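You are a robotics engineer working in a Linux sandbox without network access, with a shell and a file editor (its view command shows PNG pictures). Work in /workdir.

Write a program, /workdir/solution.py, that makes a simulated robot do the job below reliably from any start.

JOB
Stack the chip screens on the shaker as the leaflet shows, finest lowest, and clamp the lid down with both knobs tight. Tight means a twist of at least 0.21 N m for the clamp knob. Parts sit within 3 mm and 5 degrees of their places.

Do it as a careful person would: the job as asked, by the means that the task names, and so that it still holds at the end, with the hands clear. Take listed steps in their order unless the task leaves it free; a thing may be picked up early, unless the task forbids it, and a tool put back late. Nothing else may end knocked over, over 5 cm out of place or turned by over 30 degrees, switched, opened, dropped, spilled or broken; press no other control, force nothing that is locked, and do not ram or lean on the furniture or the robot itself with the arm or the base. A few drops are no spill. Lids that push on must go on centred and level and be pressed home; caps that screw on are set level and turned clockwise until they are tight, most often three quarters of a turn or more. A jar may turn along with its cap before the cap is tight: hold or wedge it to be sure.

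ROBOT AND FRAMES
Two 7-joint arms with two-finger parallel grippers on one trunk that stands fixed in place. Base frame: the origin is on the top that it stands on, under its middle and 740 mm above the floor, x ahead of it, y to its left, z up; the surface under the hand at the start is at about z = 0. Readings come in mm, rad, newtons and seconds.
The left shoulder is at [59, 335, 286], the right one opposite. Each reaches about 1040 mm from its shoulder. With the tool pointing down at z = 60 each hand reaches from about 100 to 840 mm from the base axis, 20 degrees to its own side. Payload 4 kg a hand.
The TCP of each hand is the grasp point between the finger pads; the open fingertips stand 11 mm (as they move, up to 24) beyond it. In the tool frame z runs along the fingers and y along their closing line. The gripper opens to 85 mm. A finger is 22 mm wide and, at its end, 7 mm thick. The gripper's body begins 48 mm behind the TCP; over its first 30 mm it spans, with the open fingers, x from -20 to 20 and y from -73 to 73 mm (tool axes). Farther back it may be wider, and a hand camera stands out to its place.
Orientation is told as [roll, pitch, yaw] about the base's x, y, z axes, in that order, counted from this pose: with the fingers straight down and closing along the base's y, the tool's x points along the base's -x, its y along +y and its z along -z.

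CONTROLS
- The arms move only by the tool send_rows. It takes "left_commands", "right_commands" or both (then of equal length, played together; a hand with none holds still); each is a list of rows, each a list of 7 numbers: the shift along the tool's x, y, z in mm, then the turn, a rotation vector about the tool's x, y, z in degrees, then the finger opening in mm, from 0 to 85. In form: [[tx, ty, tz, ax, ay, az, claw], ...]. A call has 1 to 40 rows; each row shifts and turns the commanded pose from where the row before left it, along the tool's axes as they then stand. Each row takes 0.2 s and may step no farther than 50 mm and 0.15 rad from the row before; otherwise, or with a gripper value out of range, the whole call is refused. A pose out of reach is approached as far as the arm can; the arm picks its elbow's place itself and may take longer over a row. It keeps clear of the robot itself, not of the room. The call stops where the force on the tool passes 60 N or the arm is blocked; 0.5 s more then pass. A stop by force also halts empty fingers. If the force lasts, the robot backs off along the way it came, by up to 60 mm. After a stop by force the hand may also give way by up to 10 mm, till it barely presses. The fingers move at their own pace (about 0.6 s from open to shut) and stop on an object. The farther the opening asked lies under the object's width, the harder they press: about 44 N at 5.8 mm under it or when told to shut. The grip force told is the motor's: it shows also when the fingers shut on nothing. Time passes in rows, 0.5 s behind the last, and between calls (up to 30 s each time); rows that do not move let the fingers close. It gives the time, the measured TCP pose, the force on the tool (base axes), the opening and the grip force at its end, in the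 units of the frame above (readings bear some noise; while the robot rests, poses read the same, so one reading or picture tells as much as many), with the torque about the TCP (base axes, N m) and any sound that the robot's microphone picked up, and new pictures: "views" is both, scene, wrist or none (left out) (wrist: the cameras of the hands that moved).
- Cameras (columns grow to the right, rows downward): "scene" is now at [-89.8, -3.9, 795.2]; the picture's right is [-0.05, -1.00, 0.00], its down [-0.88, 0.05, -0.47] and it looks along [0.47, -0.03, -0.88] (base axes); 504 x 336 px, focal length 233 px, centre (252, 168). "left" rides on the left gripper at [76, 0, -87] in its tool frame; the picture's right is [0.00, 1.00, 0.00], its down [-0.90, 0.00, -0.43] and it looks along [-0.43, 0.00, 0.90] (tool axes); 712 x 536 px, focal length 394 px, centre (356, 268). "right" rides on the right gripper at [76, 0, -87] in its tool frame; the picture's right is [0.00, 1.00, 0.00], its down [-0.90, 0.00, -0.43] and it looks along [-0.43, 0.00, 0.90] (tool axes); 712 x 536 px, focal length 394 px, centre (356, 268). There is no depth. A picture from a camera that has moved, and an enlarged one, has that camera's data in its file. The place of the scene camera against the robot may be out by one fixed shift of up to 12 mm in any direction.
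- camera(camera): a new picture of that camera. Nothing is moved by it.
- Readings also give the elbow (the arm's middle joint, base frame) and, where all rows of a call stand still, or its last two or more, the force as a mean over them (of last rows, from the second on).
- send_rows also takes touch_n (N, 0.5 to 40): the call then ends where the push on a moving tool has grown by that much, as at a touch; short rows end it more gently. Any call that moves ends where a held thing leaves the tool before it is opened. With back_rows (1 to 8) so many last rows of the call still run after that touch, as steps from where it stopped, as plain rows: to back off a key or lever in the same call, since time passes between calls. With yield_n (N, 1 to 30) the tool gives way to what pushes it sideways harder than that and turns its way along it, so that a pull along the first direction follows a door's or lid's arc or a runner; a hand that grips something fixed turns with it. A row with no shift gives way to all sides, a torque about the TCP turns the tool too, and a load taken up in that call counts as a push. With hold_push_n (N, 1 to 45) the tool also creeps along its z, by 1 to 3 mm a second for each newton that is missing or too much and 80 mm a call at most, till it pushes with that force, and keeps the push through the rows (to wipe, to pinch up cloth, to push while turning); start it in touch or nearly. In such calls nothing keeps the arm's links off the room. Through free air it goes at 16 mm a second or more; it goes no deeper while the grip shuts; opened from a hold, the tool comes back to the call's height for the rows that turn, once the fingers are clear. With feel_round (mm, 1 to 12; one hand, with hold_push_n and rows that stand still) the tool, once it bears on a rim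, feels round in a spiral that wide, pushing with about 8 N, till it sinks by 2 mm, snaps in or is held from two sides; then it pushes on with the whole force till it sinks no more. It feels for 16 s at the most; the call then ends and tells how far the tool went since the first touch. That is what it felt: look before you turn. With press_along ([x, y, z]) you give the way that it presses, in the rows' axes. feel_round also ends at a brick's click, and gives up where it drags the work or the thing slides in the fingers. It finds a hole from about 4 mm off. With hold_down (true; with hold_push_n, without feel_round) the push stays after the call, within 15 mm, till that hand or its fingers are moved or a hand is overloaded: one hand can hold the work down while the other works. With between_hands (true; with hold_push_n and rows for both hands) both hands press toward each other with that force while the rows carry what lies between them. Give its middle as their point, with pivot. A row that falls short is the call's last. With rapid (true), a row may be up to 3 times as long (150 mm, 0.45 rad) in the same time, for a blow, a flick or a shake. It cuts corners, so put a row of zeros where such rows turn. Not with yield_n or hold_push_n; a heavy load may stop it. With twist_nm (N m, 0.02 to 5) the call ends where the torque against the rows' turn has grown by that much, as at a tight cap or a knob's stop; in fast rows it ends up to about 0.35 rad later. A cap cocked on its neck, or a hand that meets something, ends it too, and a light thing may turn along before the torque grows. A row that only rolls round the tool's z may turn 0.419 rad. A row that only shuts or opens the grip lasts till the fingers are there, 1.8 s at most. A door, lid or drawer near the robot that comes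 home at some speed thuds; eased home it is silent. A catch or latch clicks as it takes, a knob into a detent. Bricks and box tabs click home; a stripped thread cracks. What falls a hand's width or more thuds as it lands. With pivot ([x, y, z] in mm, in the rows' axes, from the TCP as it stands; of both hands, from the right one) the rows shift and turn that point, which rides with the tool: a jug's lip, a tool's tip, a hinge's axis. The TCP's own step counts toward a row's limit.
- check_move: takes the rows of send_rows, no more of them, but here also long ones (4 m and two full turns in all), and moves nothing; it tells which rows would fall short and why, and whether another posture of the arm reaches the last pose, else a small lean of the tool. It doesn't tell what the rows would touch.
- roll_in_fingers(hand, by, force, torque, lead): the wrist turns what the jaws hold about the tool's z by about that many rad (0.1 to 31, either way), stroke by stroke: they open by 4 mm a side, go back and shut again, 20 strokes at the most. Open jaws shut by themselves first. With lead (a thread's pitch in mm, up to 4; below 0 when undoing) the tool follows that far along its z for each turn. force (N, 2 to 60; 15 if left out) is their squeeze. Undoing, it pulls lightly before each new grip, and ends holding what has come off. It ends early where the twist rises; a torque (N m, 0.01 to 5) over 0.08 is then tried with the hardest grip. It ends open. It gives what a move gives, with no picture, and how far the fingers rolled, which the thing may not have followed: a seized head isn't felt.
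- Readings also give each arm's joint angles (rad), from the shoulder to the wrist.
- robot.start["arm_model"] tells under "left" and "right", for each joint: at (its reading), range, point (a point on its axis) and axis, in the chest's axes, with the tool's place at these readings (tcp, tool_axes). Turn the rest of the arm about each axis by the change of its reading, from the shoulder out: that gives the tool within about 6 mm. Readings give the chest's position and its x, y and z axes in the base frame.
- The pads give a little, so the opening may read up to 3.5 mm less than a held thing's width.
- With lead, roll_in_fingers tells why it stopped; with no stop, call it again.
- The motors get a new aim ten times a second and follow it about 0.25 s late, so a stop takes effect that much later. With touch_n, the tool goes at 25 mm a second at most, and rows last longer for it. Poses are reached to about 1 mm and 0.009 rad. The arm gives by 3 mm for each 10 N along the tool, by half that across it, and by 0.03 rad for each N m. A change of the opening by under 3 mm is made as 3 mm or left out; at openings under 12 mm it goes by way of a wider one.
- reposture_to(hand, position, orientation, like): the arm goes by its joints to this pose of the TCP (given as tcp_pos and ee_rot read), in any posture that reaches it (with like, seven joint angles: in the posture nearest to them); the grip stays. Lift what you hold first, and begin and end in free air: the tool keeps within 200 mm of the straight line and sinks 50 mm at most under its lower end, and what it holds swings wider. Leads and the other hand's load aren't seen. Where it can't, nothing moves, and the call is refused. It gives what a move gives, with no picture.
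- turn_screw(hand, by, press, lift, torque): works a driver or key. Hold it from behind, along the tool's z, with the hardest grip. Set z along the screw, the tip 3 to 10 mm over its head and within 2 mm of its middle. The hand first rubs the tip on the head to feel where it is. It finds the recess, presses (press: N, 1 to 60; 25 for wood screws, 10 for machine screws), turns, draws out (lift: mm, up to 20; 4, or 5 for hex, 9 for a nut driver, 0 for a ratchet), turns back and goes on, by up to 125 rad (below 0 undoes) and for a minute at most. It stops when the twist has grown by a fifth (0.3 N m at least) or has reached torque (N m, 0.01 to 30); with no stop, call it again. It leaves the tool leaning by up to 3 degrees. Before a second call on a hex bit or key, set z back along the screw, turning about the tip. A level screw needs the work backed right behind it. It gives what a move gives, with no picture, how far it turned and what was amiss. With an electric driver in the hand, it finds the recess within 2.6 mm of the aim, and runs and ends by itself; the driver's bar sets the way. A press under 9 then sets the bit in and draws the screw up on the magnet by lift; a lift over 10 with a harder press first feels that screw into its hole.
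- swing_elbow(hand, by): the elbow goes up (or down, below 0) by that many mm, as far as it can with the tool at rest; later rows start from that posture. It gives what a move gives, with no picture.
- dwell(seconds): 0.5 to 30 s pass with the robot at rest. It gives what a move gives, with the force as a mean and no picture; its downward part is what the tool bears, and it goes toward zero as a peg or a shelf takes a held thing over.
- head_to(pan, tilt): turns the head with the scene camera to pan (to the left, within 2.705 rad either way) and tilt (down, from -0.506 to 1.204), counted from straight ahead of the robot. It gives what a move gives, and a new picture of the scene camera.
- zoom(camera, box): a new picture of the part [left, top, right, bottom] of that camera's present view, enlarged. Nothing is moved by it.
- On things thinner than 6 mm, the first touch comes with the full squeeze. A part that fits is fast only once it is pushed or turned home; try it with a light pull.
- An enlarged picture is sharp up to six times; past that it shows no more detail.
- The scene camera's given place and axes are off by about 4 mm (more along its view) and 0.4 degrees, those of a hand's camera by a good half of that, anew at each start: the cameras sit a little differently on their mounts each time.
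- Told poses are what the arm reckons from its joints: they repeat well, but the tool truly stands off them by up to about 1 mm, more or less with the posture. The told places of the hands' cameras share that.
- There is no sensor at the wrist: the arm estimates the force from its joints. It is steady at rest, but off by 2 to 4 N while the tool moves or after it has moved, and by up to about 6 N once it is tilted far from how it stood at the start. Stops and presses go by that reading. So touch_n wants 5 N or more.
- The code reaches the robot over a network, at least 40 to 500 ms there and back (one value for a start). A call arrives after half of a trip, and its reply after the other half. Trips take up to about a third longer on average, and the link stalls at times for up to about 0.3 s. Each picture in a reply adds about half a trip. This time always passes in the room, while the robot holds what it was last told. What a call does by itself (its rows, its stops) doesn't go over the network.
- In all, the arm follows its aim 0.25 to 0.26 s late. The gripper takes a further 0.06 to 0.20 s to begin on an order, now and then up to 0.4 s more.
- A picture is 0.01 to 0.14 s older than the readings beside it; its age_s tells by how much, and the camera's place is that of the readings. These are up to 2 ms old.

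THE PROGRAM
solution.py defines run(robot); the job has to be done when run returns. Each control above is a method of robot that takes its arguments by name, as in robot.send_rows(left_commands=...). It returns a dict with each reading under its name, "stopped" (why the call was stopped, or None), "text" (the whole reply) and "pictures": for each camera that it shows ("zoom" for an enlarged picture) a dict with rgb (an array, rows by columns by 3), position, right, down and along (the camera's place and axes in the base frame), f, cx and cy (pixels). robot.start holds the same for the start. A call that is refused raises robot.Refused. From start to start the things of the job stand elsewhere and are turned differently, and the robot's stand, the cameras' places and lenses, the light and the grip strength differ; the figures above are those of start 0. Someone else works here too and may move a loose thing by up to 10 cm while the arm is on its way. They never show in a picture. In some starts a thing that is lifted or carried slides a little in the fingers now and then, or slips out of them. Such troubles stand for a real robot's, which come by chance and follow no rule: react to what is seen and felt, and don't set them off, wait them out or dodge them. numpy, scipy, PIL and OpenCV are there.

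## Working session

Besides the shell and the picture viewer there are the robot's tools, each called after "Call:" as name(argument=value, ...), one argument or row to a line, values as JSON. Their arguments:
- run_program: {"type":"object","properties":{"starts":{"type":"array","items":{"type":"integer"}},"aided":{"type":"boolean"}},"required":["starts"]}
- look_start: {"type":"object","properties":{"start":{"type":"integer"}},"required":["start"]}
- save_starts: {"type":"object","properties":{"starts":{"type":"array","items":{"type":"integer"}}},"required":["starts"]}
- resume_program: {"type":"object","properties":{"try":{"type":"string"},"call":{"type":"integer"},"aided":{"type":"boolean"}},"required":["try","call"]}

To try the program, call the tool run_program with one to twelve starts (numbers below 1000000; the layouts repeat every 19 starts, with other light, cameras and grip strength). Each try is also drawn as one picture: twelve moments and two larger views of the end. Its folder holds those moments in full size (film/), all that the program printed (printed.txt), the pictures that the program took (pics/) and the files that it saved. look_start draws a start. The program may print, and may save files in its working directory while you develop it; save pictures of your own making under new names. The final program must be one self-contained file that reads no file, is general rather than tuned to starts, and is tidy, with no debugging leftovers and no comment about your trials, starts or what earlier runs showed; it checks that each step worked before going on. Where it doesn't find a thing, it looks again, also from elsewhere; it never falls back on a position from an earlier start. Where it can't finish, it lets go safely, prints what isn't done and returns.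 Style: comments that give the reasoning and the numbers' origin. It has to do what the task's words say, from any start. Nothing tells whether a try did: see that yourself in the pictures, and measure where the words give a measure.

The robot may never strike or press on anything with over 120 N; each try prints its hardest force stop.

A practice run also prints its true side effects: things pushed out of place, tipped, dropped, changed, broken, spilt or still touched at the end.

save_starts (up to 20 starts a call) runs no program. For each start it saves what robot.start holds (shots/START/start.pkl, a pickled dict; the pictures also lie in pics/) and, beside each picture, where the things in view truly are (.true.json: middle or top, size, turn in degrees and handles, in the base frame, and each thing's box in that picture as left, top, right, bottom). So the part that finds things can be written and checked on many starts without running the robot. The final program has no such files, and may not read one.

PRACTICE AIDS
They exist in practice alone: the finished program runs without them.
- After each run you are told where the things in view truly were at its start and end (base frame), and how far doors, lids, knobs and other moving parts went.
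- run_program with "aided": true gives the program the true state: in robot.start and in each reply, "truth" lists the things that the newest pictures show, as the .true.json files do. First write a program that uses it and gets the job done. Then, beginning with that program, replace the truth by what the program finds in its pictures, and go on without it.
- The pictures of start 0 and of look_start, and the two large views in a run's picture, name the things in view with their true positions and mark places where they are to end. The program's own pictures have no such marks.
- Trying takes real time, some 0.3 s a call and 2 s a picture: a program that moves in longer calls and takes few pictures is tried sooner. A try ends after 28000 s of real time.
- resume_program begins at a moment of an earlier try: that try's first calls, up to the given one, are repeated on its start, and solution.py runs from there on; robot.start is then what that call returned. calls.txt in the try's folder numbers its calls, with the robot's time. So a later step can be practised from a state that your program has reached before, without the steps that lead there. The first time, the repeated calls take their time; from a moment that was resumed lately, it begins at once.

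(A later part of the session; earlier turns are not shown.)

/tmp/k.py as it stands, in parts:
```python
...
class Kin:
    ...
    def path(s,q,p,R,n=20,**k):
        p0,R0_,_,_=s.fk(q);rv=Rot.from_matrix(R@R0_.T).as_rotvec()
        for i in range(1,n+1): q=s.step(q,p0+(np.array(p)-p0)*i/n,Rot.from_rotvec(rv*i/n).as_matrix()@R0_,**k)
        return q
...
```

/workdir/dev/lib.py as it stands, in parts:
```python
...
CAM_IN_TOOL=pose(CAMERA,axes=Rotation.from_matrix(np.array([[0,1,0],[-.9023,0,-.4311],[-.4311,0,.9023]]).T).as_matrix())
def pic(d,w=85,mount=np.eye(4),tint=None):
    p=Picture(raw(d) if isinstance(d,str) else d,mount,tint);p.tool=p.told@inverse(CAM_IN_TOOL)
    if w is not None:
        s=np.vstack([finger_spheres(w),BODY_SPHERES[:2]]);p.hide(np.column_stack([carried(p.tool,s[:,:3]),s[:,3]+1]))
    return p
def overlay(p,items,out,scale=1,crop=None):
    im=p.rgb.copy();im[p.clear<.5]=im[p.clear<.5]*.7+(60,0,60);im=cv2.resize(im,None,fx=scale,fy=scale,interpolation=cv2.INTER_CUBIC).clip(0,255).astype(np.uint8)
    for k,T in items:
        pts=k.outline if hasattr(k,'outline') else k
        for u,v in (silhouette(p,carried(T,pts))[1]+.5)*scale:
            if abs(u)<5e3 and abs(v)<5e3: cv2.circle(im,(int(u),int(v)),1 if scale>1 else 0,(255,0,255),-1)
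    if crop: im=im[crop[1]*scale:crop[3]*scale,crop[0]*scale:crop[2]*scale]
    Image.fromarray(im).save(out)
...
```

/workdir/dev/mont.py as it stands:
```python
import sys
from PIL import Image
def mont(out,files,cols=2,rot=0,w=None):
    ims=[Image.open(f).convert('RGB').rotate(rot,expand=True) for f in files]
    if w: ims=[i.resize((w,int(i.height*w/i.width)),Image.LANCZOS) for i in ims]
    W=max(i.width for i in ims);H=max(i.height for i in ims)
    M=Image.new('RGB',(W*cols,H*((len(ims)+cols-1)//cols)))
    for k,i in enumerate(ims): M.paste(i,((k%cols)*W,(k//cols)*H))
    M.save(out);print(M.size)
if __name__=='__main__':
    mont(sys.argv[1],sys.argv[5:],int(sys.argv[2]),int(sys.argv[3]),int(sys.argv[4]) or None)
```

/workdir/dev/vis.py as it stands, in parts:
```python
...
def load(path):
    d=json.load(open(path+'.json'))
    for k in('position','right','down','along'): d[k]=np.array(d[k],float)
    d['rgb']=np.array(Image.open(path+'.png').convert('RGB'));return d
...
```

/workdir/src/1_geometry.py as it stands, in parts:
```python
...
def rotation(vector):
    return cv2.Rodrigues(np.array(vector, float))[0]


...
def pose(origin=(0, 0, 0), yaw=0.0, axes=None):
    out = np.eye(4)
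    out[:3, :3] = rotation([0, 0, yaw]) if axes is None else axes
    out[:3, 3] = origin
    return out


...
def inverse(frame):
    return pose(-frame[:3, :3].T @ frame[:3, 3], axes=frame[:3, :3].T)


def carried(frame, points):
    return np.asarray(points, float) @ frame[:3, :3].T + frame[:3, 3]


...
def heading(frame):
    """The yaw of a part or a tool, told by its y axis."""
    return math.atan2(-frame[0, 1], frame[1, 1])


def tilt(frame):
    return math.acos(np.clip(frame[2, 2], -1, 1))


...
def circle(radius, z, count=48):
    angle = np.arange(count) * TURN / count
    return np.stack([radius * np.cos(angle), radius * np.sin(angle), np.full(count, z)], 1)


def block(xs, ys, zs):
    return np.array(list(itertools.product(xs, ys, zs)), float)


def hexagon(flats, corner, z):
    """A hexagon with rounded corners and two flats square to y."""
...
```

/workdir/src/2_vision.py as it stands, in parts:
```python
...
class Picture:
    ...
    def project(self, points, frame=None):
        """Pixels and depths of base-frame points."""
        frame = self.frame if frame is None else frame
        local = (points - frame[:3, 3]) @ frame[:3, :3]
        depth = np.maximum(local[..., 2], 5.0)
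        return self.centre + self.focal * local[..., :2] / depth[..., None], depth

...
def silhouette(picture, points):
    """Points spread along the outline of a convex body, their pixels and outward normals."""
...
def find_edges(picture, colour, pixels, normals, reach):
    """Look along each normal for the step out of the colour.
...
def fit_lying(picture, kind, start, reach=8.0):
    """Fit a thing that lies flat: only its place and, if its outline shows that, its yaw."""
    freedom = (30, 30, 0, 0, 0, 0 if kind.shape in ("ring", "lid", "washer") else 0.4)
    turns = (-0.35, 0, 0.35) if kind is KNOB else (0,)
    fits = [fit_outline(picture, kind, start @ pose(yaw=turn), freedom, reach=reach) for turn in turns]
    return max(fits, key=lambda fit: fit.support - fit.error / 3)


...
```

```bash
cd /workdir; python3 - <<'E'
import json,pickle
import numpy as np
np.set_printoptions(precision=0,suppress=True,linewidth=200)
for s in range(19):
    seen={}
    for c in('scene','left','right'):
        for t in json.load(open(f'shots/{s}/pics/000_{c}.true.json'))['things']:
            seen[(t['name'],round(t['centre'][0]),round(t['centre'][1]))]=t
    st=pickle.load(open(f'shots/{s}/start.pkl','rb'))
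    print(s,'L',np.array(st['left_tcp_pos']),'R',np.array(st['right_tcp_pos']),' '.join('%s(%d,%d,%d)'%(k[0].replace(' screen','').replace('clamp ','').replace('nylon ','').replace('catch ',''),k[1],k[2],t['yaw']) for k,t in sorted(seen.items())))
print(json.load(open('shots/0/pics/000_scene.true.json')).keys())
print(json.load(open('shots/0/pics/000_scene.true.json'))['things'][0])
E
```

```text
0 L [430. 516. 371.] R [376.  -0. 442.] blue(190,-473,-172) pan(498,393,77) bar(219,16,-155) knob(121,-169,94) knob(215,-127,149) green(183,166,-101) washer(345,144,-48) washer(527,166,109) red(340,415,93) screen lid(345,-255,-70) yellow(386,-442,1)
1 L [367.  83. 378.] R [ 450. -305.  371.] blue(193,-586,29) pan(546,64,104) bar(200,-118,90) knob(120,-253,-29) knob(301,-330,-111) green(304,16,-72) leaflet(634,-385,-90) washer(284,-251,-4) washer(318,-115,37) red(207,220,-124) screen lid(428,-377,81) yellow(400,-574,-99)
2 L [333. 175. 416.] R [366. -86. 442.] blue(210,-506,88) pan(519,327,-173) bar(266,-169,-83) knob(84,-248,-142) knob(149,-265,-99) green(172,44,-94) washer(387,69,94) washer(564,35,29) red(264,327,96) screen lid(424,-315,98) yellow(405,-555,-166)
3 L [341. 423. 422.] R [370.  67. 435.] blue(296,-289,-83) pan(540,435,28) bar(148,-140,112) knob(119,36,57) knob(261,-103,-136) green(218,164,179) washer(432,279,95) washer(446,204,109) red(362,408,96) screen lid(457,-221,3) yellow(390,-464,144)
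4 L [420. 465. 403.] R [376.  -8. 401.] blue(224,-377,-161) pan(519,401,-90) bar(268,14,84) knob(116,-17,108) knob(172,-100,59) green(132,132,162) washer(453,186,-141) washer(576,117,-133) red(237,390,100) screen lid(314,-172,82) yellow(430,-371,-76)
5 L [289. 241. 443.] R [375. -34. 357.] blue(207,-347,116) pan(463,305,-3) bar(99,-158,132) knob(278,-82,169) knob(332,-246,78) green(227,65,-130) leaflet(634,-185,-90) washer(180,263,159) washer(305,192,149) red(361,499,73) screen lid(450,-205,87) yellow(400,-425,85)
6 L [459.  30. 366.] R [ 463. -457.  362.] blue(189,-668,166) pan(430,108,178) bar(260,-285,-90) knob(173,-240,-153) knob(314,-419,-143) green(319,-75,161) leaflet(623,-465,-88) washer(204,-190,-177) washer(439,-88,-82) red(227,158,54) screen lid(429,-477,1) yellow(414,-660,42)
7 L [354. 130. 444.] R [ 335. -171.  428.] blue(123,-461,-100) pan(413,272,-158) bar(152,-67,73) knob(265,-445,149) knob(291,-296,137) green(429,51,35) washer(296,-156,-40) washer(522,-133,-84) red(230,192,25) screen lid(413,-413,95) yellow(373,-579,-49)
8 L [459. -33. 413.] R [ 355. -412.  449.] blue(212,-599,179) pan(458,-89,168) bar(192,-280,-97) knob(206,-469,116) knob(251,-277,97) green(45,-157,-131) leaflet(584,-535,-90) washer(235,-418,173) washer(473,-249,-176) red(250,148,158) screen lid(403,-520,91) yellow(399,-666,-88)
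9 L [430. 456. 377.] R [460. -15. 385.] blue(248,-304,-87) pan(411,499,45) bar(222,-99,98) knob(72,-231,-126) knob(234,179,92) green(526,296,-74) leaflet(584,-135,-90) washer(491,164,78) red(224,384,35) screen lid(395,-139,174) yellow(393,-289,-88)
10 L [380. 258. 366.] R [368. -78. 394.] blue(177,-435,6) pan(497,253,36) bar(118,-88,97) knob(200,-247,30) knob(267,-89,-160) green(323,154,-97) washer(418,66,4) washer(568,77,121) red(173,163,4) screen lid(345,-318,-95) yellow(387,-489,-106)
11 L [361. 106. 410.] R [ 320. -198.  398.] blue(288,-531,103) pan(532,253,-129) bar(232,-323,-95) knob(189,100,87) knob(417,-574,86) green(341,149,-99) leaflet(634,-285,-90) washer(489,130,99) washer(539,17,63) red(176,212,8) screen lid(390,-271,88) yellow(442,-413,-89)
12 L [332. 177. 374.] R [ 360. -106.  376.] blue(288,-466,108) pan(476,169,-163) bar(186,-134,26) knob(202,-224,81) knob(245,-297,81) green(194,50,169) leaflet(634,-285,-90) washer(284,153,167) washer(563,-29,153) red(394,397,-41) screen lid(425,-282,171) yellow(456,-445,-86)
13 L [366.  92. 378.] R [ 326. -189.  462.] blue(132,-582,-63) pan(244,239,-172) bar(205,-311,118) knob(162,-106,92) knob(262,-147,84) green(320,10,-90) washer(223,-81,73) washer(430,-3,50) red(156,43,174) screen lid(419,-403,116) yellow(350,-583,-53)
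14 L [345. 420. 450.] R [375.  29. 334.] blue(242,-408,141) pan(369,482,-105) bar(181,84,23) knob(210,-44,9) knob(224,-137,-41) green(363,282,-108) leaflet(634,-135,-90) washer(248,264,-59) washer(580,369,-44) red(198,378,-177) screen lid(358,-119,-84) yellow(419,-294,3)
15 L [309. 216. 460.] R [454. -69. 382.] blue(143,-451,-4) pan(509,206,85) bar(164,-42,42) knob(196,-321,-163) knob(263,-306,-66) green(313,159,-102) leaflet(579,-274,-91) washer(81,135,28) washer(283,56,15) red(266,334,-33) screen lid(394,-304,86) yellow(389,-551,17)
16 L [457. -51. 421.] R [ 327. -433.  444.] blue(121,-462,-5) pan(573,74,176) bar(201,-281,113) knob(285,-488,1) green(284,-94,11) washer(90,-164,-116) washer(425,-123,-175) red(165,137,20) screen lid(379,-480,-90) yellow(395,-694,157)
17 L [456. -58. 408.] R [ 429. -514.  354.] blue(121,-661,-175) pan(387,-45,-6) bar(207,-382,129) knob(310,-502,90) green(336,-192,-94) leaflet(634,-585,-90) washer(554,-320,4) washer(623,-320,159) red(114,-116,170) screen lid(451,-581,94) yellow(279,-644,109)
18 L [398. 230. 366.] R [ 433. -156.  362.] blue(229,-474,-73) pan(483,346,-39) bar(555,102,-152) knob(177,-313,179) knob(228,-81,108) green(358,154,-107) leaflet(623,-319,-90) washer(319,-104,37) washer(549,-66,-25) red(130,172,-11) screen lid(301,-296,94) yellow(438,-466,-86)
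dict_keys(['time_s', 'things'])
{'name': 'catch pan', 'centre': [498.0, 393.0, 18.0], 'size': [120.0, 120.0, 36.0], 'yaw': 77.0, 'tilt': 0, 'foot_top_z': [0.0, 36.0], 'box': [130, 118, 162, 146]}
```

View /workdir/start0/pics/000_scene.png

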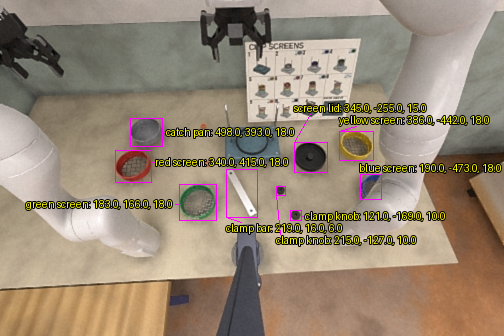

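```bash
cd /workdir; python3 - <<'E'
import sys;sys.path.insert(0,'dev')
from lib import *
for f in sorted(glob.glob('runs/*/pics/*.json')):
    if 'true' in f or 'scene' in f or '/000_' in f: continue
    d=json.load(open(f))
    A=np.stack([d['right'],d['down'],d['along']],1);T=pose(d['position'],axes=Rotation.from_matrix(A).as_matrix())@inverse(CAM_IN_TOOL)
    print(f[5:8],f.split('/')[-1][:-5],T[:3,3].round(),round(np.degrees(heading(T))),round(np.degrees(np.pi-tilt(T))),round(d['f']),end=' | ')
E
```

```text
003 001_right [ 401. -385.  329.] 0 29 394 | 003 002_zoom [ 401. -385.  329.] 0 28 1110 | 003 003_zoom [ 401. -385.  329.] 0 28 1110 | 003 004_zoom [ 401. -385.  329.] 0 28 1110 | 003 005_zoom [ 401. -385.  329.] 0 28 1110 | 003 006_zoom [ 401. -385.  329.] 0 28 1110 | 003 007_zoom [ 401. -385.  329.] 0 28 1110 | 003 008_right [ 400. -234.  299.] 0 0 394 | 003 009_right [ 301. -236.  299.] 0 17 394 | 003 010_zoom [ 300. -236.  299.] 0 17 844 | 003 012_right [ 300. -330.   90.] 0 0 394 | 003 013_zoom [ 300. -330.   90.] 0 0 1758 | 003 014_right [ 200. -119.  199.] 0 0 394 | 003 016_right [ 249. -119.   99.] 0 0 394 | 003 020_right [ 399. -575.  149.] 0 0 394 | 003 021_right [ 300. -575.   79.] 0 34 394 | 004 002_right [ 406. -191.  319.] 35 0 394 | 004 003_zoom [ 406. -191.  319.] 35 0 982 | 004 004_right [ 404. -186.  319.] 0 0 394 | 004 006_zoom [ 404. -186.  319.] 0 0 983 | 004 007_right [ 414. -177.  319.] -90 0 394 | 004 008_zoom [ 414. -176.  319.] -90 0 983 | 004 009_right [ 423. -186.  319.] -180 0 394 | 004 011_zoom [ 423. -187.  319.] -180 0 984 | 004 012_right [ 415. -195.  319.] 102 0 394 | 004 013_zoom [ 415. -195.  319.] 102 0 983 | 004 014_right [ 424. -186.  319.] -180 0 394 | 004 016_right [ 414. -176.  319.] -90 0 394 | 004 017_zoom [ 414. -176.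  319.] -90 0 984 | 004 018_right [ 330. -186.  328.] 0 0 394 | 004 020_right [ 400. -268.  299.] 0 0 394 | 004 021_zoom [ 400. -268.  299.] 0 0 2335 | 004 022_right [ 401. -105.  299.] 0 0 394 | 004 023_zoom [ 401. -105.  299.] 0 0 2335 | 004 027_left [318. 356. 323.] -52 39 394 | 004 028_right [250. -50. 199.] -90 0 394 | 004 029_left [318. 356. 323.] -52 39 394 | 004 031_left [318. 356. 323.] -52 39 394 | 004 032_right [250. -51. 199.] -90 0 394 | 004 033_left [318. 356. 323.] -52 39 394 | 004 034_left [316. 364. 325.] -52 38 394 | 006 029_right [488.  64.  39.] -90 0 394 | 006 031_right [488.  64.  39.] -90 0 394 | 006 032_right [488.  64. 119.] -90 0 394 | 006 034_right [ 260. -187.  119.] -90 0 394 | 006 035_right [ 358. -186.   99.] -90 0 394 | 006 036_right [ 358. -186.   79.] -90 0 394 | 006 037_right [ 358. -186.   79.] -90 0 394 | 006 038_right [ 358. -187.  140.] -90 0 394 | 006 045_right [244.  15. 140.] -90 0 394 | 006 046_left [401. 169. 131.] -119 43 394 | 006 050_right [ 357. -188.  129.] -90 0 394 | 006 051_right [ 356. -188.  107.] -90 0 394 | 006 052_right [ 356. -188.  107.] -90 0 394 | 006 053_right [ 356. -188.  167.] -90 0 394 | 007 059_right [ 356. -188.  167.] -90 0 394 | 007 072_right [ 357. -187.  151.] -90 0 394 | 007 076_right [ 357. -187.  197.] -90 0 394 | 007 088_right [ 357. -186.  178.] -90 0 394 | 007 092_right [ 356. -186.  224.] -90 0 394 | 007 104_right [ 358. -185.  206.] -90 0 394 | 007 108_right [ 357. -186.  251.] -90 0 394 | 007 112_right [ 428. -378.  129.] -90 0 394 | 007 114_right [ 428. -378.   37.] -90 0 394 | 007 118_right [ 415. -188.  232.] -90 0 394 | 007 121_right [ 416. -186.  329.] -90 0 394 | 007 124_right [ 200. -118.  100.] -90 0 394 | 007 126_right [ 200. -118.   25.] -90 0 394 | 007 131_right [ 415. -187.  276.]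 -90 0 394 | 007 132_right [ 415. -186.  236.] -90 0 394 | 007 134_right [ 415. -187.  329.] -90 0 394 | 007 136_right [ 318. -116.   99.] 0 0 394 | 008 138_right [ 318. -116.   99.] 0 0 394 | 008 143_right [ 319. -116.   99.] 0 0 394 | 008 146_right [ 319. -116.   25.] 0 0 394 | 008 149_right [ 416. -106.  275.] -90 0 394 | 008 150_zoom [ 416. -106.  275.] -90 0 1395 | 008 151_right [ 416. -105.  247.] -90 0 394 | 008 154_right [ 414. -105.  330.] -90 0 394 | 008 156_right [ 284. -252.   98.] -17 0 394 | 009 157_right [ 284. -252.   98.] -17 0 394 | 009 158_right [ 285. -252.  100.] 12 9 394 | 009 161_right [ 288. -251.   27.] 12 9 394 | 010 161_right [ 288. -251.   26.] 12 9 394 | 010 166_right [ 415. -272.  276.] -90 9 394 | 010 167_zoom [ 415. -272.  276.] -90 9 1408 | 010 168_right [ 415. -272.  248.] -90 9 394 | 010 170_right [ 415. -269.  329.] -90 9 394 | 010 173_right [ 300. -332.   99.] -111 0 394 | 010 176_right [ 300. -332.   32.] -111 0 394 | 010 179_right [ 416. -270.  281.] -90 0 394 | 010 180_zoom [ 416. -270.  281.] -90 0 1174 | 010 181_right [ 415. -270.  267.] -90 0 394 | 011 182_right [ 415. -270.  267.] -90 0 394 | 011 185_right [ 415. -268.  266.] 90 1 394 | 011 188_right [ 415. -268.  265.] 90 1 394 | 011 191_right [ 416. -268.  261.] 90 2 394 | 011 194_right [ 416. -268.  259.] 91 3 394 | 011 197_right [ 416. -268.  256.] -166 2 394 | 011 199_right [ 416. -268.  256.] 177 2 394 | 012 007_left [380. 260. 250.] -90 57 394 | 012 008_right [300. -41. 199.] -90 0 394 | 012 010_left [380. 260. 250.] -90 57 394 | 012 011_right [300. -41. 199.] -90 0 394 | 012 014_left [380. 260. 250.] -90 57 394 | 012 015_right [300. -41. 199.] -90 0 394 | 012 017_left [380. 260. 250.] -90 57 394 | 012 021_left [330. 260. 250.] -137 51 394 | 012 026_right [280. -22. 250.]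 -172 34 394 | 012 030_right [ 302. -330.   99.] -90 0 394 | 012 031_zoom [ 302. -331.  100.] -90 0 2052 | 012 032_zoom [ 302. -331.  100.] -90 0 2191 | 
```

```bash
cd /workdir; python3 - <<'E'
import sys;sys.path.insert(0,'dev')
from lib import *
K=np.array([0.46,-1.49,4.5,-3.2,-0.55,-0.06]);M=pose(K[:3],axes=rotation(K[3:]/1000))
def show(f,items,out,scale=1,crop=None,w=85):
    p=pic(glob.glob(f'runs/{f[:3]}*/pics/{f[4:]}*.json')[0][:-5],w,M,np.array([-.22,.04]));o=[]
    for k,T in items:
        ft=fit_lying(p,k,T);o.append((k,ft.pose));print(f,k.name,ft.pose[:3,3],np.degrees(heading(ft.pose)).round(1),round(ft.support,2),round(ft.in_view,2),round(ft.on_table,2),round(ft.error,2),p.tint)
    overlay(p,o,out,scale,crop)
show('007/112',[(LID,pose((428,-377,0)))],'/tmp/a.png')
show('012/026',[(LID,pose((428,-377,0))),(SHAKER,pose((415.3,-186.2,0))),(BAR,pose((200,-118,0)))],'/tmp/b.png')
show('003/009',[(LID,pose((428,-377,0))),(SHAKER,pose((415.3,-186.2,0)))],'/tmp/c.png')
show('004/018',[(LID,pose((428,-377,0))),(SHAKER,pose((415.3,-186.2,0)))],'/tmp/d.png')
E
python3 dev/mont.py /tmp/m.png 2 0 0 /tmp/a.png /tmp/b.png /tmp/c.png /tmp/d.png
```

```text
007/112 lid [ 428.1  -377.01    0.  ] -0.0 0.36 1.0 0.95 0.27 [-0.19  0.03]
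012/026 lid [ 428. -377.    0.] -0.0 0.0 0.0 0.0 9.0 [-0.19  0.02]
012/026 shaker [ 415.3 -186.2    0. ] -0.0 0.0 0.0 0.0 9.0 [-0.19  0.02]
012/026 clamp bar [ 201.93 -119.25    0.  ] 0.3 0.47 1.0 1.0 0.18 [-0.19  0.02]
003/009 lid [ 427.09 -377.68    0.  ] -0.0 0.57 1.0 1.0 0.35 [-0.21  0.03]
003/009 shaker [ 411.31 -184.89    0.  ] -0.2 0.34 1.0 0.96 0.27 [-0.21  0.03]
004/018 lid [ 427.09 -378.08    0.  ] -0.0 0.56 1.0 1.0 0.35 [-0.2   0.03]
004/018 shaker [ 421.36 -185.55    0.  ] -1.1 0.34 1.0 0.78 0.56 [-0.2   0.03]
(1424, 1072)
```

View /tmp/m.png

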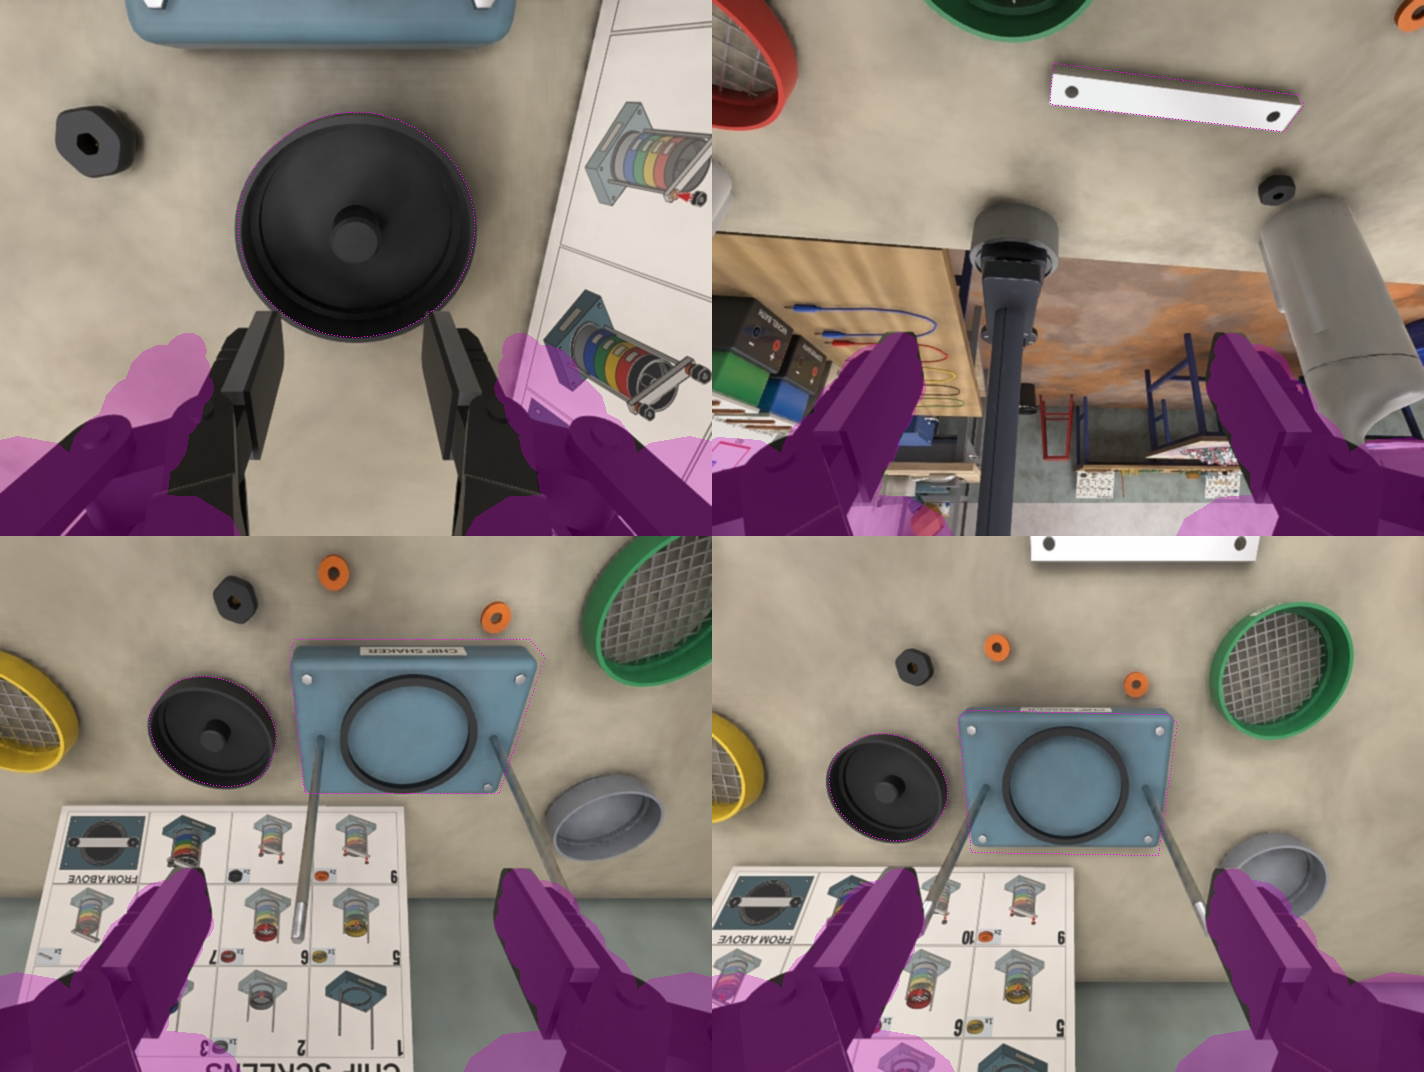

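```bash
cd /workdir; cat > dev/dims.py <<'E'
import sys;sys.path.insert(0,'/workdir/dev')
from lib import *
K=np.array([0.46,-1.49,4.5,-3.2,-0.55,-0.06]);M=pose(K[:3],axes=rotation(K[3:]/1000))
def P(f,w=85): 
    return pic(glob.glob(f'/workdir/runs/{f[:3]}*/pics/{f[4:]}*.json')[0][:-5],w,M,np.array([-.2,.03]))
def fitdims(name,colour,pics,shape,x0,free=1.0):
    x=np.array(x0,float);n=len(x)
    x=np.r_[x,np.zeros(2*len(pics))]
    for it in range(8):
        rows=[];rhs=[]
        for j,p in enumerate(pics):
            def pts(x): return carried(pose((x[0]+x[n+2*j],x[1]+x[n+2*j+1],0),x[2]),shape(*x[3:n]))
            A=pts(x);px=p.project(A)[0];order=cv2.convexHull(px.astype(np.float32),returnPoints=False)[:,0];after=np.roll(order,-1)
            L=np.linalg.norm(px[after]-px[order],axis=1);ends=np.cumsum(L);al=(np.arange(150)+.5)*ends[-1]/150;side=np.searchsorted(ends,al);sh=(1-(ends[side]-al)/L[side])[:,None]
            def sp(x): A=pts(x);return p.project(A[order[side]]*(1-sh)+A[after[side]]*sh)[0]
            u=sp(x);t=(px[after]-px[order])[side]/L[side,None];nn=t[:,::-1]*(1,-1);nn*=np.sign(np.sum(nn*(u-u.mean(0))))
            off,found,clear=find_edges(p,colour,u,nn,8 if it<3 else 4)
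            J=np.stack([np.sum((sp(x+1e-3*np.eye(len(x))[i])-u)*nn,1)/1e-3 for i in range(len(x))],1)
            w=found/(1+(off/(4 if it<3 else .7))**2)
            rows.append(J*w[:,None]);rhs.append(off*w)
            if it==7: print('  ',found.sum(),np.percentile(off[found],[5,25,50,75,95]) if found.any() else '',x[n+2*j:n+2*j+2])
        pr=np.diag(np.r_[np.full(n,.05),np.full(2*len(pics),1/free)])
        x=x+np.linalg.lstsq(np.vstack(rows+[pr]),np.concatenate(rhs+[np.r_[np.zeros(n),-x[n:]/free]]),rcond=None)[0]
    print(name,x[:n]);return x[:n]
def rbox(a,b,r,z):
    t=np.linspace(0,np.pi/2,7);q=np.stack([a-r+r*np.cos(t),b-r+r*np.sin(t),0*t+z],1)
    return np.vstack([q*(i,j,1) for i in(1,-1) for j in(1,-1)])
if __name__=='__main__':
    fitdims('lid','black',[P('007/112',45),P('003/009'),P('004/018'),P('003/008'),P('004/007'),P('004/020'),P('003/001')],lambda r0,z0,r,h:np.vstack([circle(r0,0,72),circle(r,z0,72),circle(r,h,72)]),[428,-377,0,56,8,60,28],.3)
    fitdims('shaker','teal',[P('003/009'),P('004/018'),P('003/008'),P('004/007'),P('004/020'),P('004/009'),P('004/012'),P('004/002')],lambda a,b,r,z0,z1:np.vstack([rbox(a,b,r,z0),rbox(a,b,r,z1),rbox(a-5,b-5,r-3,40)]),[415.3,-186.2,0,72,102,8,4,34],.3)
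    fitdims('bar','metal',[P('012/026'),P('003/014'),P('003/016'),P('007/124',45),P('004/028')],lambda a,b,h:block((-a,a),(-b,b),(0,h)),[200,-118,0,13,98,12],.3)
    fitdims('knob','black',[P('007/112',45),P('003/009'),P('003/012'),P('010/173',50),P('012/030'),P('004/018')],lambda r0,z1,f,c,z2:np.vstack([circle(r0,0,24),hexagon(f,c,z1),hexagon(f,c,z2),hexagon(f-2,c-1,20)]),[301,-330,np.radians(-111),9,7,33,5,19],.3)
    fitdims('washer','orange',[P('007/136',40),P('003/009'),P('004/018'),P('008/138',40)],lambda r,h:np.vstack([circle(r,0),circle(r,h)]),[318,-115,0,12,6],.3)
    fitdims('yellow','yellow',[P('003/020'),P('003/021'),P('003/001')],lambda r0,z0,r,h:np.vstack([circle(r0,0,72),circle(r,z0,72),circle(r,h,72)]),[400,-574,0,56,8,60,36],.3)
    fitdims('green','green',[P('004/018'),P('003/008'),P('004/022'),P('004/004'),P('004/028'),P('004/012')],lambda r0,z0,r,h:np.vstack([circle(r0,0,72),circle(r,z0,72),circle(r,h,72)]),[304,16,0,56,8,60,36],.3)
    fitdims('pan','grey',[P('004/018'),P('003/008'),P('004/022'),P('004/009'),P('004/012'),P('003/009')],lambda r0,z0,r,h:np.vstack([circle(r0,0,72),circle(r,z0,72),circle(r,h,72)]),[546,64,0,56,8,60,36],.3)
E
python3 dev/dims.py
```

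```text
   138 [-0.26 -0.03  0.06  0.15  0.35] [-0.01  0.68]
   150 [-0.4  -0.27 -0.12 -0.04  0.15] [-0.31  0.18]
   150 [-0.31 -0.13 -0.04  0.05  0.26] [-0.25 -0.43]
   150 [-1.72 -1.3  -0.35  0.58  0.97] [ 0.17 -0.  ]
   140 [-0.31 -0.05  0.05  0.22  0.4 ] [ 0.59 -0.18]
   150 [-0.3  -0.04  0.02  0.14  0.32] [ 0.06 -0.3 ]
   72 [-0.31 -0.18 -0.07 -0.01  0.14] [-0.25  0.05]
lid [ 427.85 -378.1    -0.     46.94    7.1    60.26   28.48]
   132 [-4.   -1.37 -0.24 -0.02  0.28] [-0.16  0.32]
   142 [-2.37 -0.58 -0.09  0.01  0.21] [-0.03 -0.16]
   148 [-2.73 -1.48 -0.4   0.53  1.26] [ 0.04 -0.15]
   147 [-1.06 -0.34 -0.07  0.04  0.27] [ 0.09 -0.1 ]
   146 [-1.11  0.08  0.18  0.44  0.9 ] [-0.34  0.24]
   147 [-0.88 -0.33 -0.05  0.34  1.  ] [0.36 0.01]
   149 [-0.62 -0.1   0.07  0.31  0.5 ] [ 0.19 -0.27]
   145 [-0.44 -0.19 -0.05  0.12  0.75] [-0.15  0.11]
shaker [ 415.42 -186.1    -0.     75.07  105.15    8.23   24.87   31.75]
   109 [-2.91 -2.   -0.13  0.06  0.33] [ 0.01 -0.29]
   150 [-2.57 -2.45 -0.4   0.07  0.26] [ 0.37 -0.01]
   150 [-0.43 -0.15 -0.04  0.1   0.46] [-0.08 -0.11]
   150 [-0.03  0.34  0.57  0.95  1.28] [0.29 0.45]
   124 [-2.03 -0.82 -0.56 -0.48 -0.08] [-0.59 -0.04]
bar [ 199.75 -118.67    0.     12.61   98.19    9.66]
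   150 [-0.98 -0.53  0.03  0.27  4.  ] [0.81 0.34]
   150 [-0.29 -0.1  -0.02  0.13  0.28] [-0.44 -0.23]
   150 [-0.65 -0.3  -0.06  0.08  0.4 ] [-1.06 -1.02]
   150 [-0.4  -0.12  0.03  0.25  4.  ] [0.51 0.7 ]
   150 [-1.27 -0.17 -0.    0.15  0.45] [0.46 0.71]
   150 [-0.28 -0.06  0.01  0.11  0.29] [-0.28 -0.5 ]
knob [ 300.95 -330.68   -1.93    9.      8.19   31.27    8.31   17.93]
   150 [-0.47 -0.09  0.01  0.07  0.3 ] [-0.01 -0.14]
   150 [-0.96 -0.17 -0.06  0.04  0.27] [-0.19  0.09]
   150 [-0.76 -0.08  0.03  0.13  0.31] [ 0.14 -0.02]
   150 [-0.34 -0.08  0.01  0.08  0.32] [0.06 0.07]
washer [ 317.19 -116.12    0.01   11.94    6.13]
   150 [-3.41 -0.05  0.03  0.12  0.32] [ 0.26 -0.21]
   150 [-1.93 -1.04 -0.35  0.27  0.95] [-0.01  0.14]
   49 [-0.75 -0.29 -0.14 -0.01  0.15] [-0.25  0.07]
yellow [ 399.21 -575.4    -0.01   57.71    7.14   60.83   33.12]
   149 [-3.2  -0.15 -0.02  0.06  0.31] [-0.12 -0.  ]
   132 [-2.52 -1.91 -0.39  0.7   1.13] [ 0.07 -0.14]
   100 [-4.   -0.32 -0.06  0.01  0.23] [-0.08 -0.15]
   94 [-2.19 -0.22 -0.04  0.02  0.27] [-0.13 -0.27]
   115 [-0.26 -0.05  0.04  0.13  0.34] [0.34 0.5 ]
   149 [-2.06 -0.39 -0.02  0.16  1.61] [-0.08  0.06]
green [304.59  15.29  -0.    56.66   6.08  60.39  34.12]
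   98 [-1.38 -0.43  0.11  0.95  2.55] [-0.1  -0.19]
   150 [-1.42 -0.93 -0.39  0.28  0.66] [ 0.16 -0.14]
   119 [-1.81 -0.5   0.54  1.62  2.5 ] [-0.25  0.16]
   58 [-2.52 -1.44 -0.1   0.76  1.18] [0.13 0.16]
   109 [-2.   -0.57  0.35  0.74  1.55] [ 0.05 -0.36]
   150 [-1.73 -0.47 -0.09  0.53  2.1 ] [0.01 0.36]
pan [545.89  61.74   0.    55.95   2.76  59.4   34.23]
```

```bash
cd /workdir; python3 - <<'E'
import sys;sys.path.insert(0,'dev')
from dims import *
def show(p,colour,pts,out,reach=5):
    sp,u,n=silhouette(p,pts);off,found,clear=find_edges(p,colour,u,n,reach)
    lo=np.maximum(u.min(0)-12,0).astype(int);hi=np.minimum(u.max(0)+12,(711,535)).astype(int);sc=max(1,min(10,int(470/(hi-lo).max()*1.0)))
    im=cv2.resize(p.rgb[lo[1]:hi[1],lo[0]:hi[0]],None,fx=sc,fy=sc,interpolation=cv2.INTER_CUBIC).clip(0,255);im=(255*(im/255)**.6).astype(np.uint8)
    for a,b,f in zip(u,u+n*off[:,None],found):
        cv2.circle(im,tuple(((a-lo+.5)*sc).astype(int).tolist()),1,(255,0,255),-1)
        if f: cv2.circle(im,tuple(((b-lo+.5)*sc).astype(int).tolist()),1,(0,255,255),-1)
    Image.fromarray(im).save(out)
ring=lambda r0,z0,r,h:np.vstack([circle(r0,0,72),circle(r,z0,72),circle(r,h,72)])
show(P('003/014'),'metal',BAR.outline+(200,-118.6,0),'/tmp/1.png')
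show(P('012/026'),'metal',BAR.outline+(200,-118.6,0),'/tmp/2.png')
show(P('004/018'),'grey',RING+(545.9,62.5,0),'/tmp/3.png')
show(P('003/009'),'grey',RING+(545.9,62.5,0),'/tmp/4.png')
show(P('004/018'),'green',RING+(304.5,15.3,0),'/tmp/5.png')
show(P('003/020'),'yellow',RING+(399.4,-575,0),'/tmp/6.png')
show(P('003/009'),'teal',np.vstack([rbox(75,105,8,6),rbox(75,105,8,33)])+(415.3,-186.2,0),'/tmp/7.png')
show(P('007/112',45),'black',carried(pose((301.5,-330.4,0),-1.93),KNOB.outline),'/tmp/8.png')
show(P('003/009'),'black',ring(56,8,60,30)+(427.7,-378,0),'/tmp/9.png')
E
python3 dev/mont.py /tmp/m.png 3 0 0 /tmp/[1-9].png
```

```text
(1377, 1233)
```

View /tmp/m.png

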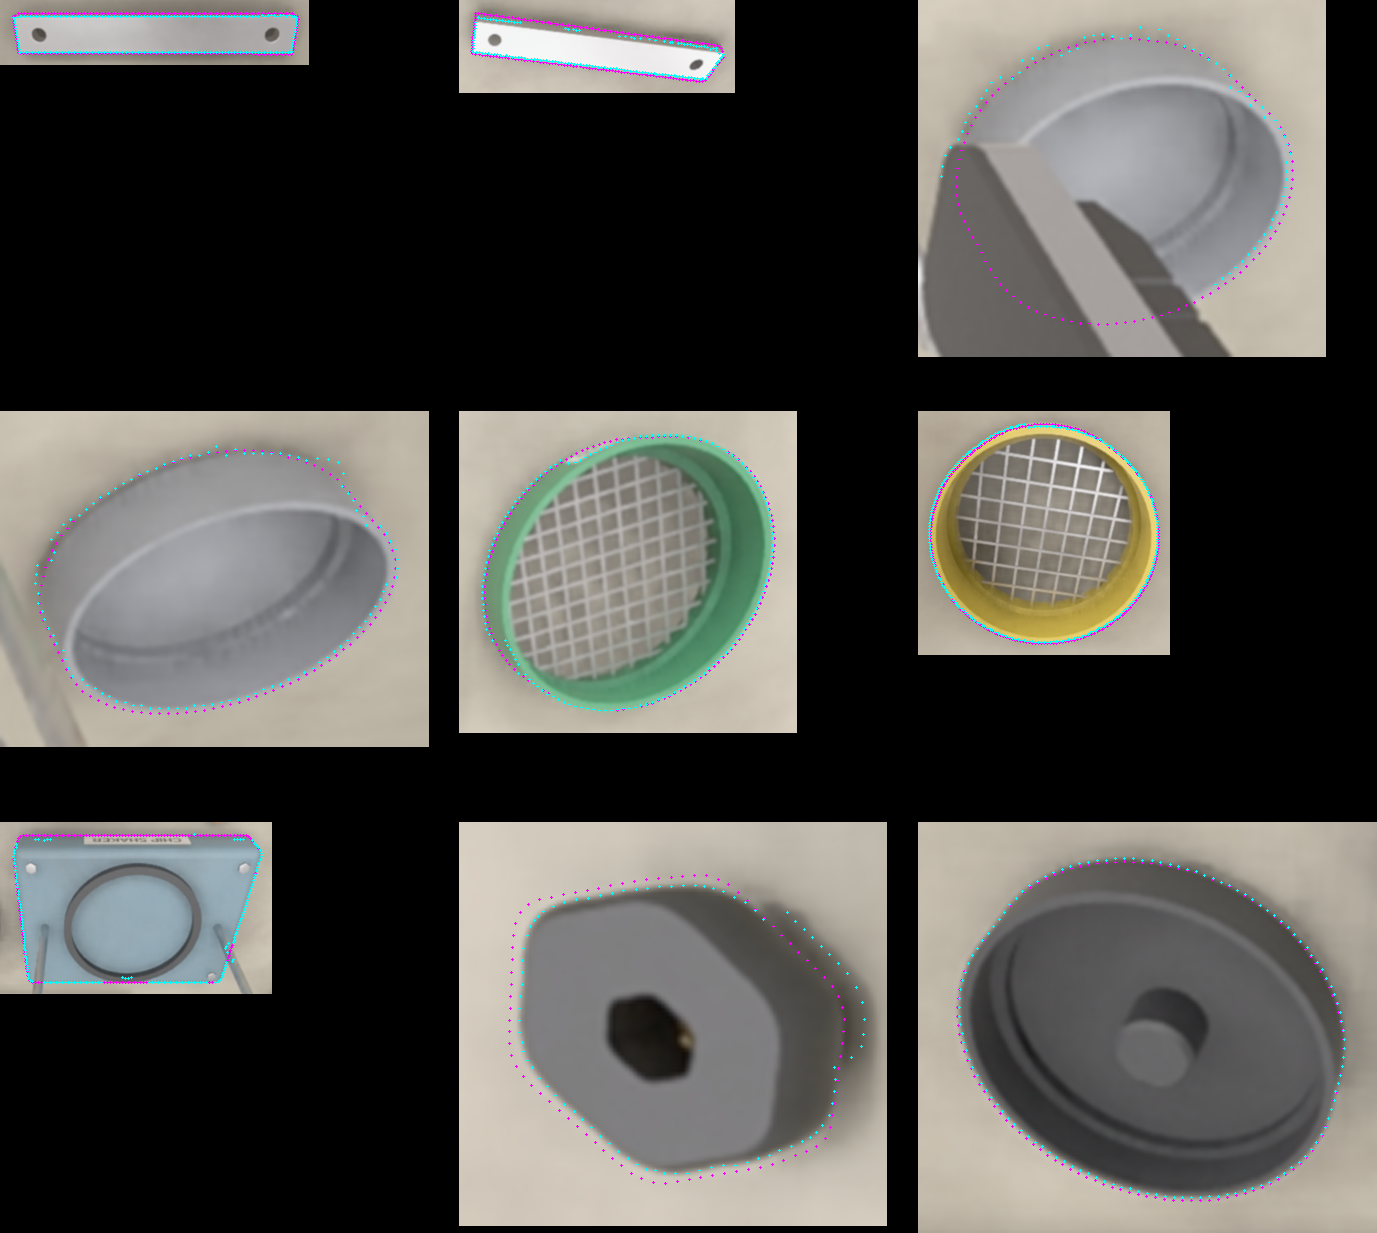

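```bash
cd /workdir; python3 - <<'E'
import sys;sys.path.insert(0,'dev')
from lib import *
st=pickle.load(open('shots/1/start.pkl','rb'))
print([k for k in st]); 
for side in('left','right'):
    m=st['arm_model'][side]
    for k in m: print(side,k,np.array(m[k]).round(2).tolist())
print({(t['name'],t['foot_top_z'][0]) for s in range(19) for t in json.load(open(f'shots/{s}/pics/000_scene.true.json'))['things'] if t['foot_top_z'][0]!=0})
print([ (pickle.load(open(f'shots/{s}/start.pkl','rb'))['chest position'],round(pickle.load(open(f'shots/{s}/start.pkl','rb'))['pictures']['right']['f'])) for s in range(19)])
print({t['name']:t['size'] for s in range(19) for t in json.load(open(f'shots/{s}/pics/000_scene.true.json'))['things']})
print(st['pictures']['right'].keys())
E
cat runs/011_start1/printed.txt | cut -c1-260 | head -40; grep -n "repo" runs/012_start1/printed.txt | cut -c1-200
```

```text
['stopped', 'text', 't', 'left_tcp_pos', 'left_ee_rot', 'left_force', 'left_torque', 'left_gripper_width', 'left_finger_force', 'left_joint angles', 'left_elbow', 'right_tcp_pos', 'right_ee_rot', 'right_force', 'right_torque', 'right_gripper_width', 'right_finger_force', 'right_joint angles', 'right_elbow', 'chest position', 'chest axes', 'head pan, tilt', 'pictures', 'arm_model']
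left at [0.46, 0.2, -0.27, 1.41, 0.05, 1.54, 2.41]
left range [[-3.05, 3.05], [-2.2, 2.2], [-3.05, 3.05], [0.03, 2.53], [-3.05, 3.05], [-2.04, 2.04], [-3.05, 3.05]]
left point [[60.0, 330.0, -128.3], [62.4, 334.8, 0.0], [103.1, 321.5, 206.1], [136.7, 297.8, 412.5], [287.7, 154.2, 405.8], [366.5, 83.5, 402.2], [366.6, 83.3, 234.7]]
left axis [[0.0, 0.0, -1.0], [0.45, 0.89, 0.0], [0.18, -0.09, 0.98], [0.66, 0.75, -0.05], [0.74, -0.67, -0.03], [0.67, 0.75, 0.0], [0.0, -0.0, -1.0]]
roll 336.4 r [415.3, -267.7, 266.6] [0.009, 0.004, 1.571] F [0.6, -0.1, 0.5] [-0.18, 0.02, -0.05] 48.7 0.1
   > fingers rolled: 6.283
   > strokes: 3
    [([415.0, -267.0, 244.0], -89.0, 0, [234.0, 254.0])]
[ 0.35  0.17  0.21  1.8  -0.04  1.18 -1.7 ]
['stopped', 'text', 't', 'left_tcp_pos', 'left_ee_rot', 'left_force', 'left_mean force', 'left_torque', 'left_gripper_width', 'left_finger_force', 'left_joint angles', 'left_elbow', 'right_tcp_pos', 'right_ee_rot', 'right_force', 'right_mean force', 'right_tor
roll 369.3 r [415.3, -267.8, 265.5] [0.014, 0.003, 1.572] F [0.1, 0.6, 0.2] [-0.25, -0.16, -0.05] 48.7 0.0
   > fingers rolled: 6.283
   > strokes: 3
    [([415.0, -267.0, 243.0], -88.0, 0, [233.0, 253.0])]
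[ 0.32  0.18  0.18  1.8  -0.03  1.18 -1.7 ]
roll 429.1 r [415.7, -268.0, 261.9] [0.03, 0.009, 1.576] F [1.4, 0.6, 1.1] [-0.17, 0.1, -0.13] 48.7 0.2
   > fingers rolled: 12.566
   > strokes: 5
    [([415.0, -267.0, 240.0], -87.0, 0, [230.0, 250.0])]
[ 0.3   0.2   0.15  1.79 -0.03  1.19 -1.7 ]
roll 488.9 r [416.0, -268.2, 259.9] [0.048, 0.0, 1.583] F [0.7, 0.5, 0.8] [-0.08, -0.17, 0.02] 48.7 0.0
   > fingers rolled: 12.566
   > strokes: 5
    [([415.0, -267.0, 238.0], -85.0, 0, [228.0, 248.0])]
[ 0.29  0.21  0.15  1.78 -0.04  1.2  -1.68]
roll 546.4 r [416.0, -268.2, 257.2] [-0.009, -0.042, -2.904] F [0.2, 0.4, 0.8] [-0.21, -0.09, -0.01] 49.3 0.1
   > fingers rolled: 8.395
   > strokes: 5
   > stopped: the twist at the wrist rose to the torque asked for
    [([415.0, -267.0, 236.0], 179.0, 0, [226.0, 246.0])]
[ 0.09  0.21 -0.09  1.78  0.01  1.18  0.05]
roll 559.0 r [415.7, -268.2, 257.1] [0.002, -0.037, 3.093] F [1.0, 1.1, 0.5] [-0.29, 0.04, 0.02] 47.7 0.1
   > fingers rolled: 0.14
   > strokes: 2
   > stopped: the twist at the wrist rose to the torque asked for
    [([415.0, -267.0, 236.0], -178.0, 0, [226.0, 246.0])]
[ 0.12  0.21 -0.05  1.79  0.01  1.18 -0.22]
1:repo [ 0.09  0.02  0.    1.54 -0.    1.58 -1.66] [ 0.19  0.01  0.1   1.55 -0.    1.58 -1.66] [ 0.3 -0.4  0.5] 12.5
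3:repo [0.7  0.26 0.   1.48 0.   1.4  0.87] [ 0.66  0.26 -0.05  1.48  0.01  1.4   0.86] [-0.1  0.   0. ] 20.3Traceback (most recent call last):
  File "<stdin>", line 7, in <module>
numpy._core._exceptions._UFuncOutputCastingError: Cannot cast ufunc 'multiply' output from dtype('float64') to dtype('bool') with casting rule 'same_kind'
```

```bash
cd /workdir; python3 - <<'E'
import sys;sys.path.insert(0,'dev')
from lib import *
st=pickle.load(open('shots/1/start.pkl','rb'))
for side in('left','right'):
    m=st['arm_model'][side]
    for k in m: print(side,k,m[k])
print({(t['name'],t['foot_top_z'][0]) for s in range(19) for t in json.load(open(f'shots/{s}/pics/000_scene.true.json'))['things'] if t['foot_top_z'][0]!=0})
print([ (pickle.load(open(f'shots/{s}/start.pkl','rb'))['chest position'][2],round(pickle.load(open(f'shots/{s}/start.pkl','rb'))['pictures']['right']['f'])) for s in range(19)])
print({t['name']:t['size'] for s in range(19) for t in json.load(open(f'shots/{s}/pics/000_scene.true.json'))['things']})
print(st['pictures']['right'].keys())
E
cat runs/012_start1/calls.txt | cut -c1-150 | head -12; cat runs/012_start1/printed.txt | cut -c1-200 | grep -A3 repo
```

```text
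left at [0.46478, 0.20246, -0.26826, 1.40953, 0.05411, 1.53554, 2.41292]
left range [[-3.05433, 3.05433], [-2.19911, 2.19911], [-3.05433, 3.05433], [0.03491, 2.53073], [-3.05433, 3.05433], [-2.04204, 2.04204], [-3.05433, 3.05433]]
left point [[60.0, 330.0, -128.3], [62.4, 334.8, 0.0], [103.1, 321.5, 206.1], [136.7, 297.8, 412.5], [287.7, 154.2, 405.8], [366.5, 83.5, 402.2], [366.6, 83.3, 234.7]]
left axis [[0.0, 0.0, -1.0], [0.4482, 0.8939, 0.0], [0.1798, -0.0901, 0.9796], [0.6643, 0.7456, -0.0533], [0.745, -0.6662, -0.0341], [0.6666, 0.7454, 0.0007], [0.0014, -0.0002, -1.0]]
left slides [False, False, False, False, False, False, False]
left tcp [366.8, 83.3, 92.7]
left tool_axes [[-1.0, 0.001, -0.0014], [0.001, 1.0, -0.0002], [0.0014, -0.0002, -1.0]]
right at [-0.80617, 0.53686, -1.48161, 1.41773, 0.53791, 1.65649, 2.52985]
right range [[-3.05433, 3.05433], [-2.19911, 2.19911], [-3.05433, 3.05433], [0.03491, 2.53073], [-3.05433, 3.05433], [-2.04204, 2.04204], [-3.05433, 3.05433]]
right point [[60.0, -330.0, -128.3], [56.1, -333.7, 0.0], [126.0, -415.8, 180.8], [197.1, -489.1, 364.8], [364.0, -365.8, 386.0], [450.4, -305.3, 395.1], [450.5, -305.2, 227.7]]
right axis [[0.0, 0.0, 1.0], [0.7216, 0.6923, 0.0], [-0.3541, 0.3691, -0.8593], [-0.5282, 0.6793, 0.5095], [-0.8167, -0.5706, -0.086], [-0.5726, 0.8198, -0.0011], [-0.001, 0.0007, 1.0]]
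right slides [False, False, False, False, False, False, False]
right tcp [450.6, -305.3, 85.6]
right tool_axes [[-1.0, 0.002, -0.001], [0.002, 1.0, -0.0007], [0.001, -0.0007, -1.0]]
set()
[(285.8, 394), (285.8, 394), (285.7, 394), (285.9, 394), (285.8, 394), (285.7, 394), (285.7, 394), (285.9, 394), (285.7, 394), (285.9, 394), (286.0, 394), (285.7, 394), (285.8, 394), (285.7, 394), (285.8, 394), (285.8, 394), (285.7, 394), (286.0, 394), (285.8, 394)]
{'catch pan': [120.0, 120.0, 36.0], 'blue screen': [120.0, 120.0, 36.0], 'green screen': [120.0, 120.0, 36.0], 'yellow screen': [120.0, 120.0, 36.0], 'red screen': [120.0, 120.0, 36.0], 'screen lid': [120.0, 120.0, 30.0], 'clamp bar': [196.0, 26.0, 12.0], 'nylon washer': [24.0, 24.0, 6.0], 'clamp knob': [33.0, 33.0, 20.0], 'leaflet': [420.0, 193.0, 265.0]}
dict_keys(['position', 'right', 'down', 'along', 'f', 'cx', 'cy', 'age_s', 'rgb'])
1 12.5 s reposture_to
2 14.7 s send_rows
3 20.3 s reposture_to
4 21.8 s send_rows
5 21.9 s camera
6 22.1 s camera
7 23.6 s send_rows
8 23.7 s camera
9 23.9 s camera
10 25.4 s send_rows
11 25.5 s camera
12 25.7 s camera
repo [ 0.09  0.02  0.    1.54 -0.    1.58 -1.66] [ 0.19  0.01  0.1   1.55 -0.    1.58 -1.66] [ 0.3 -0.4  0.5] 12.5
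[-0.39  0.45  0.2   2.05 -0.85  1.48 -0.5 ] [228.0, 404.9, 664.2]
repo [0.7  0.26 0.   1.48 0.   1.4  0.87] [ 0.66  0.26 -0.05  1.48  0.01  1.4   0.86] [-0.1  0.   0. ] 20.3
 21.8 r [300.1, -40.4, 199.9] [-0.002, 0.0, -1.571] F [1.9, 1.6, -0.1] [-0.35, 0.13, 0.1] 0.0 26.0
 25.4 r [300.3, -40.5, 199.8] [-0.004, 0.002, -1.571] F [1.3, 1.3, -0.2] [-0.34, 0.06, 0.06] 85.2 0.1
 28.8 r [300.4, -40.4, 199.9] [0.002, 0.0, 0.001] F [0.0, 0.4, -0.7] [-0.21, -0.2, -0.02] 29.4 0.0
```

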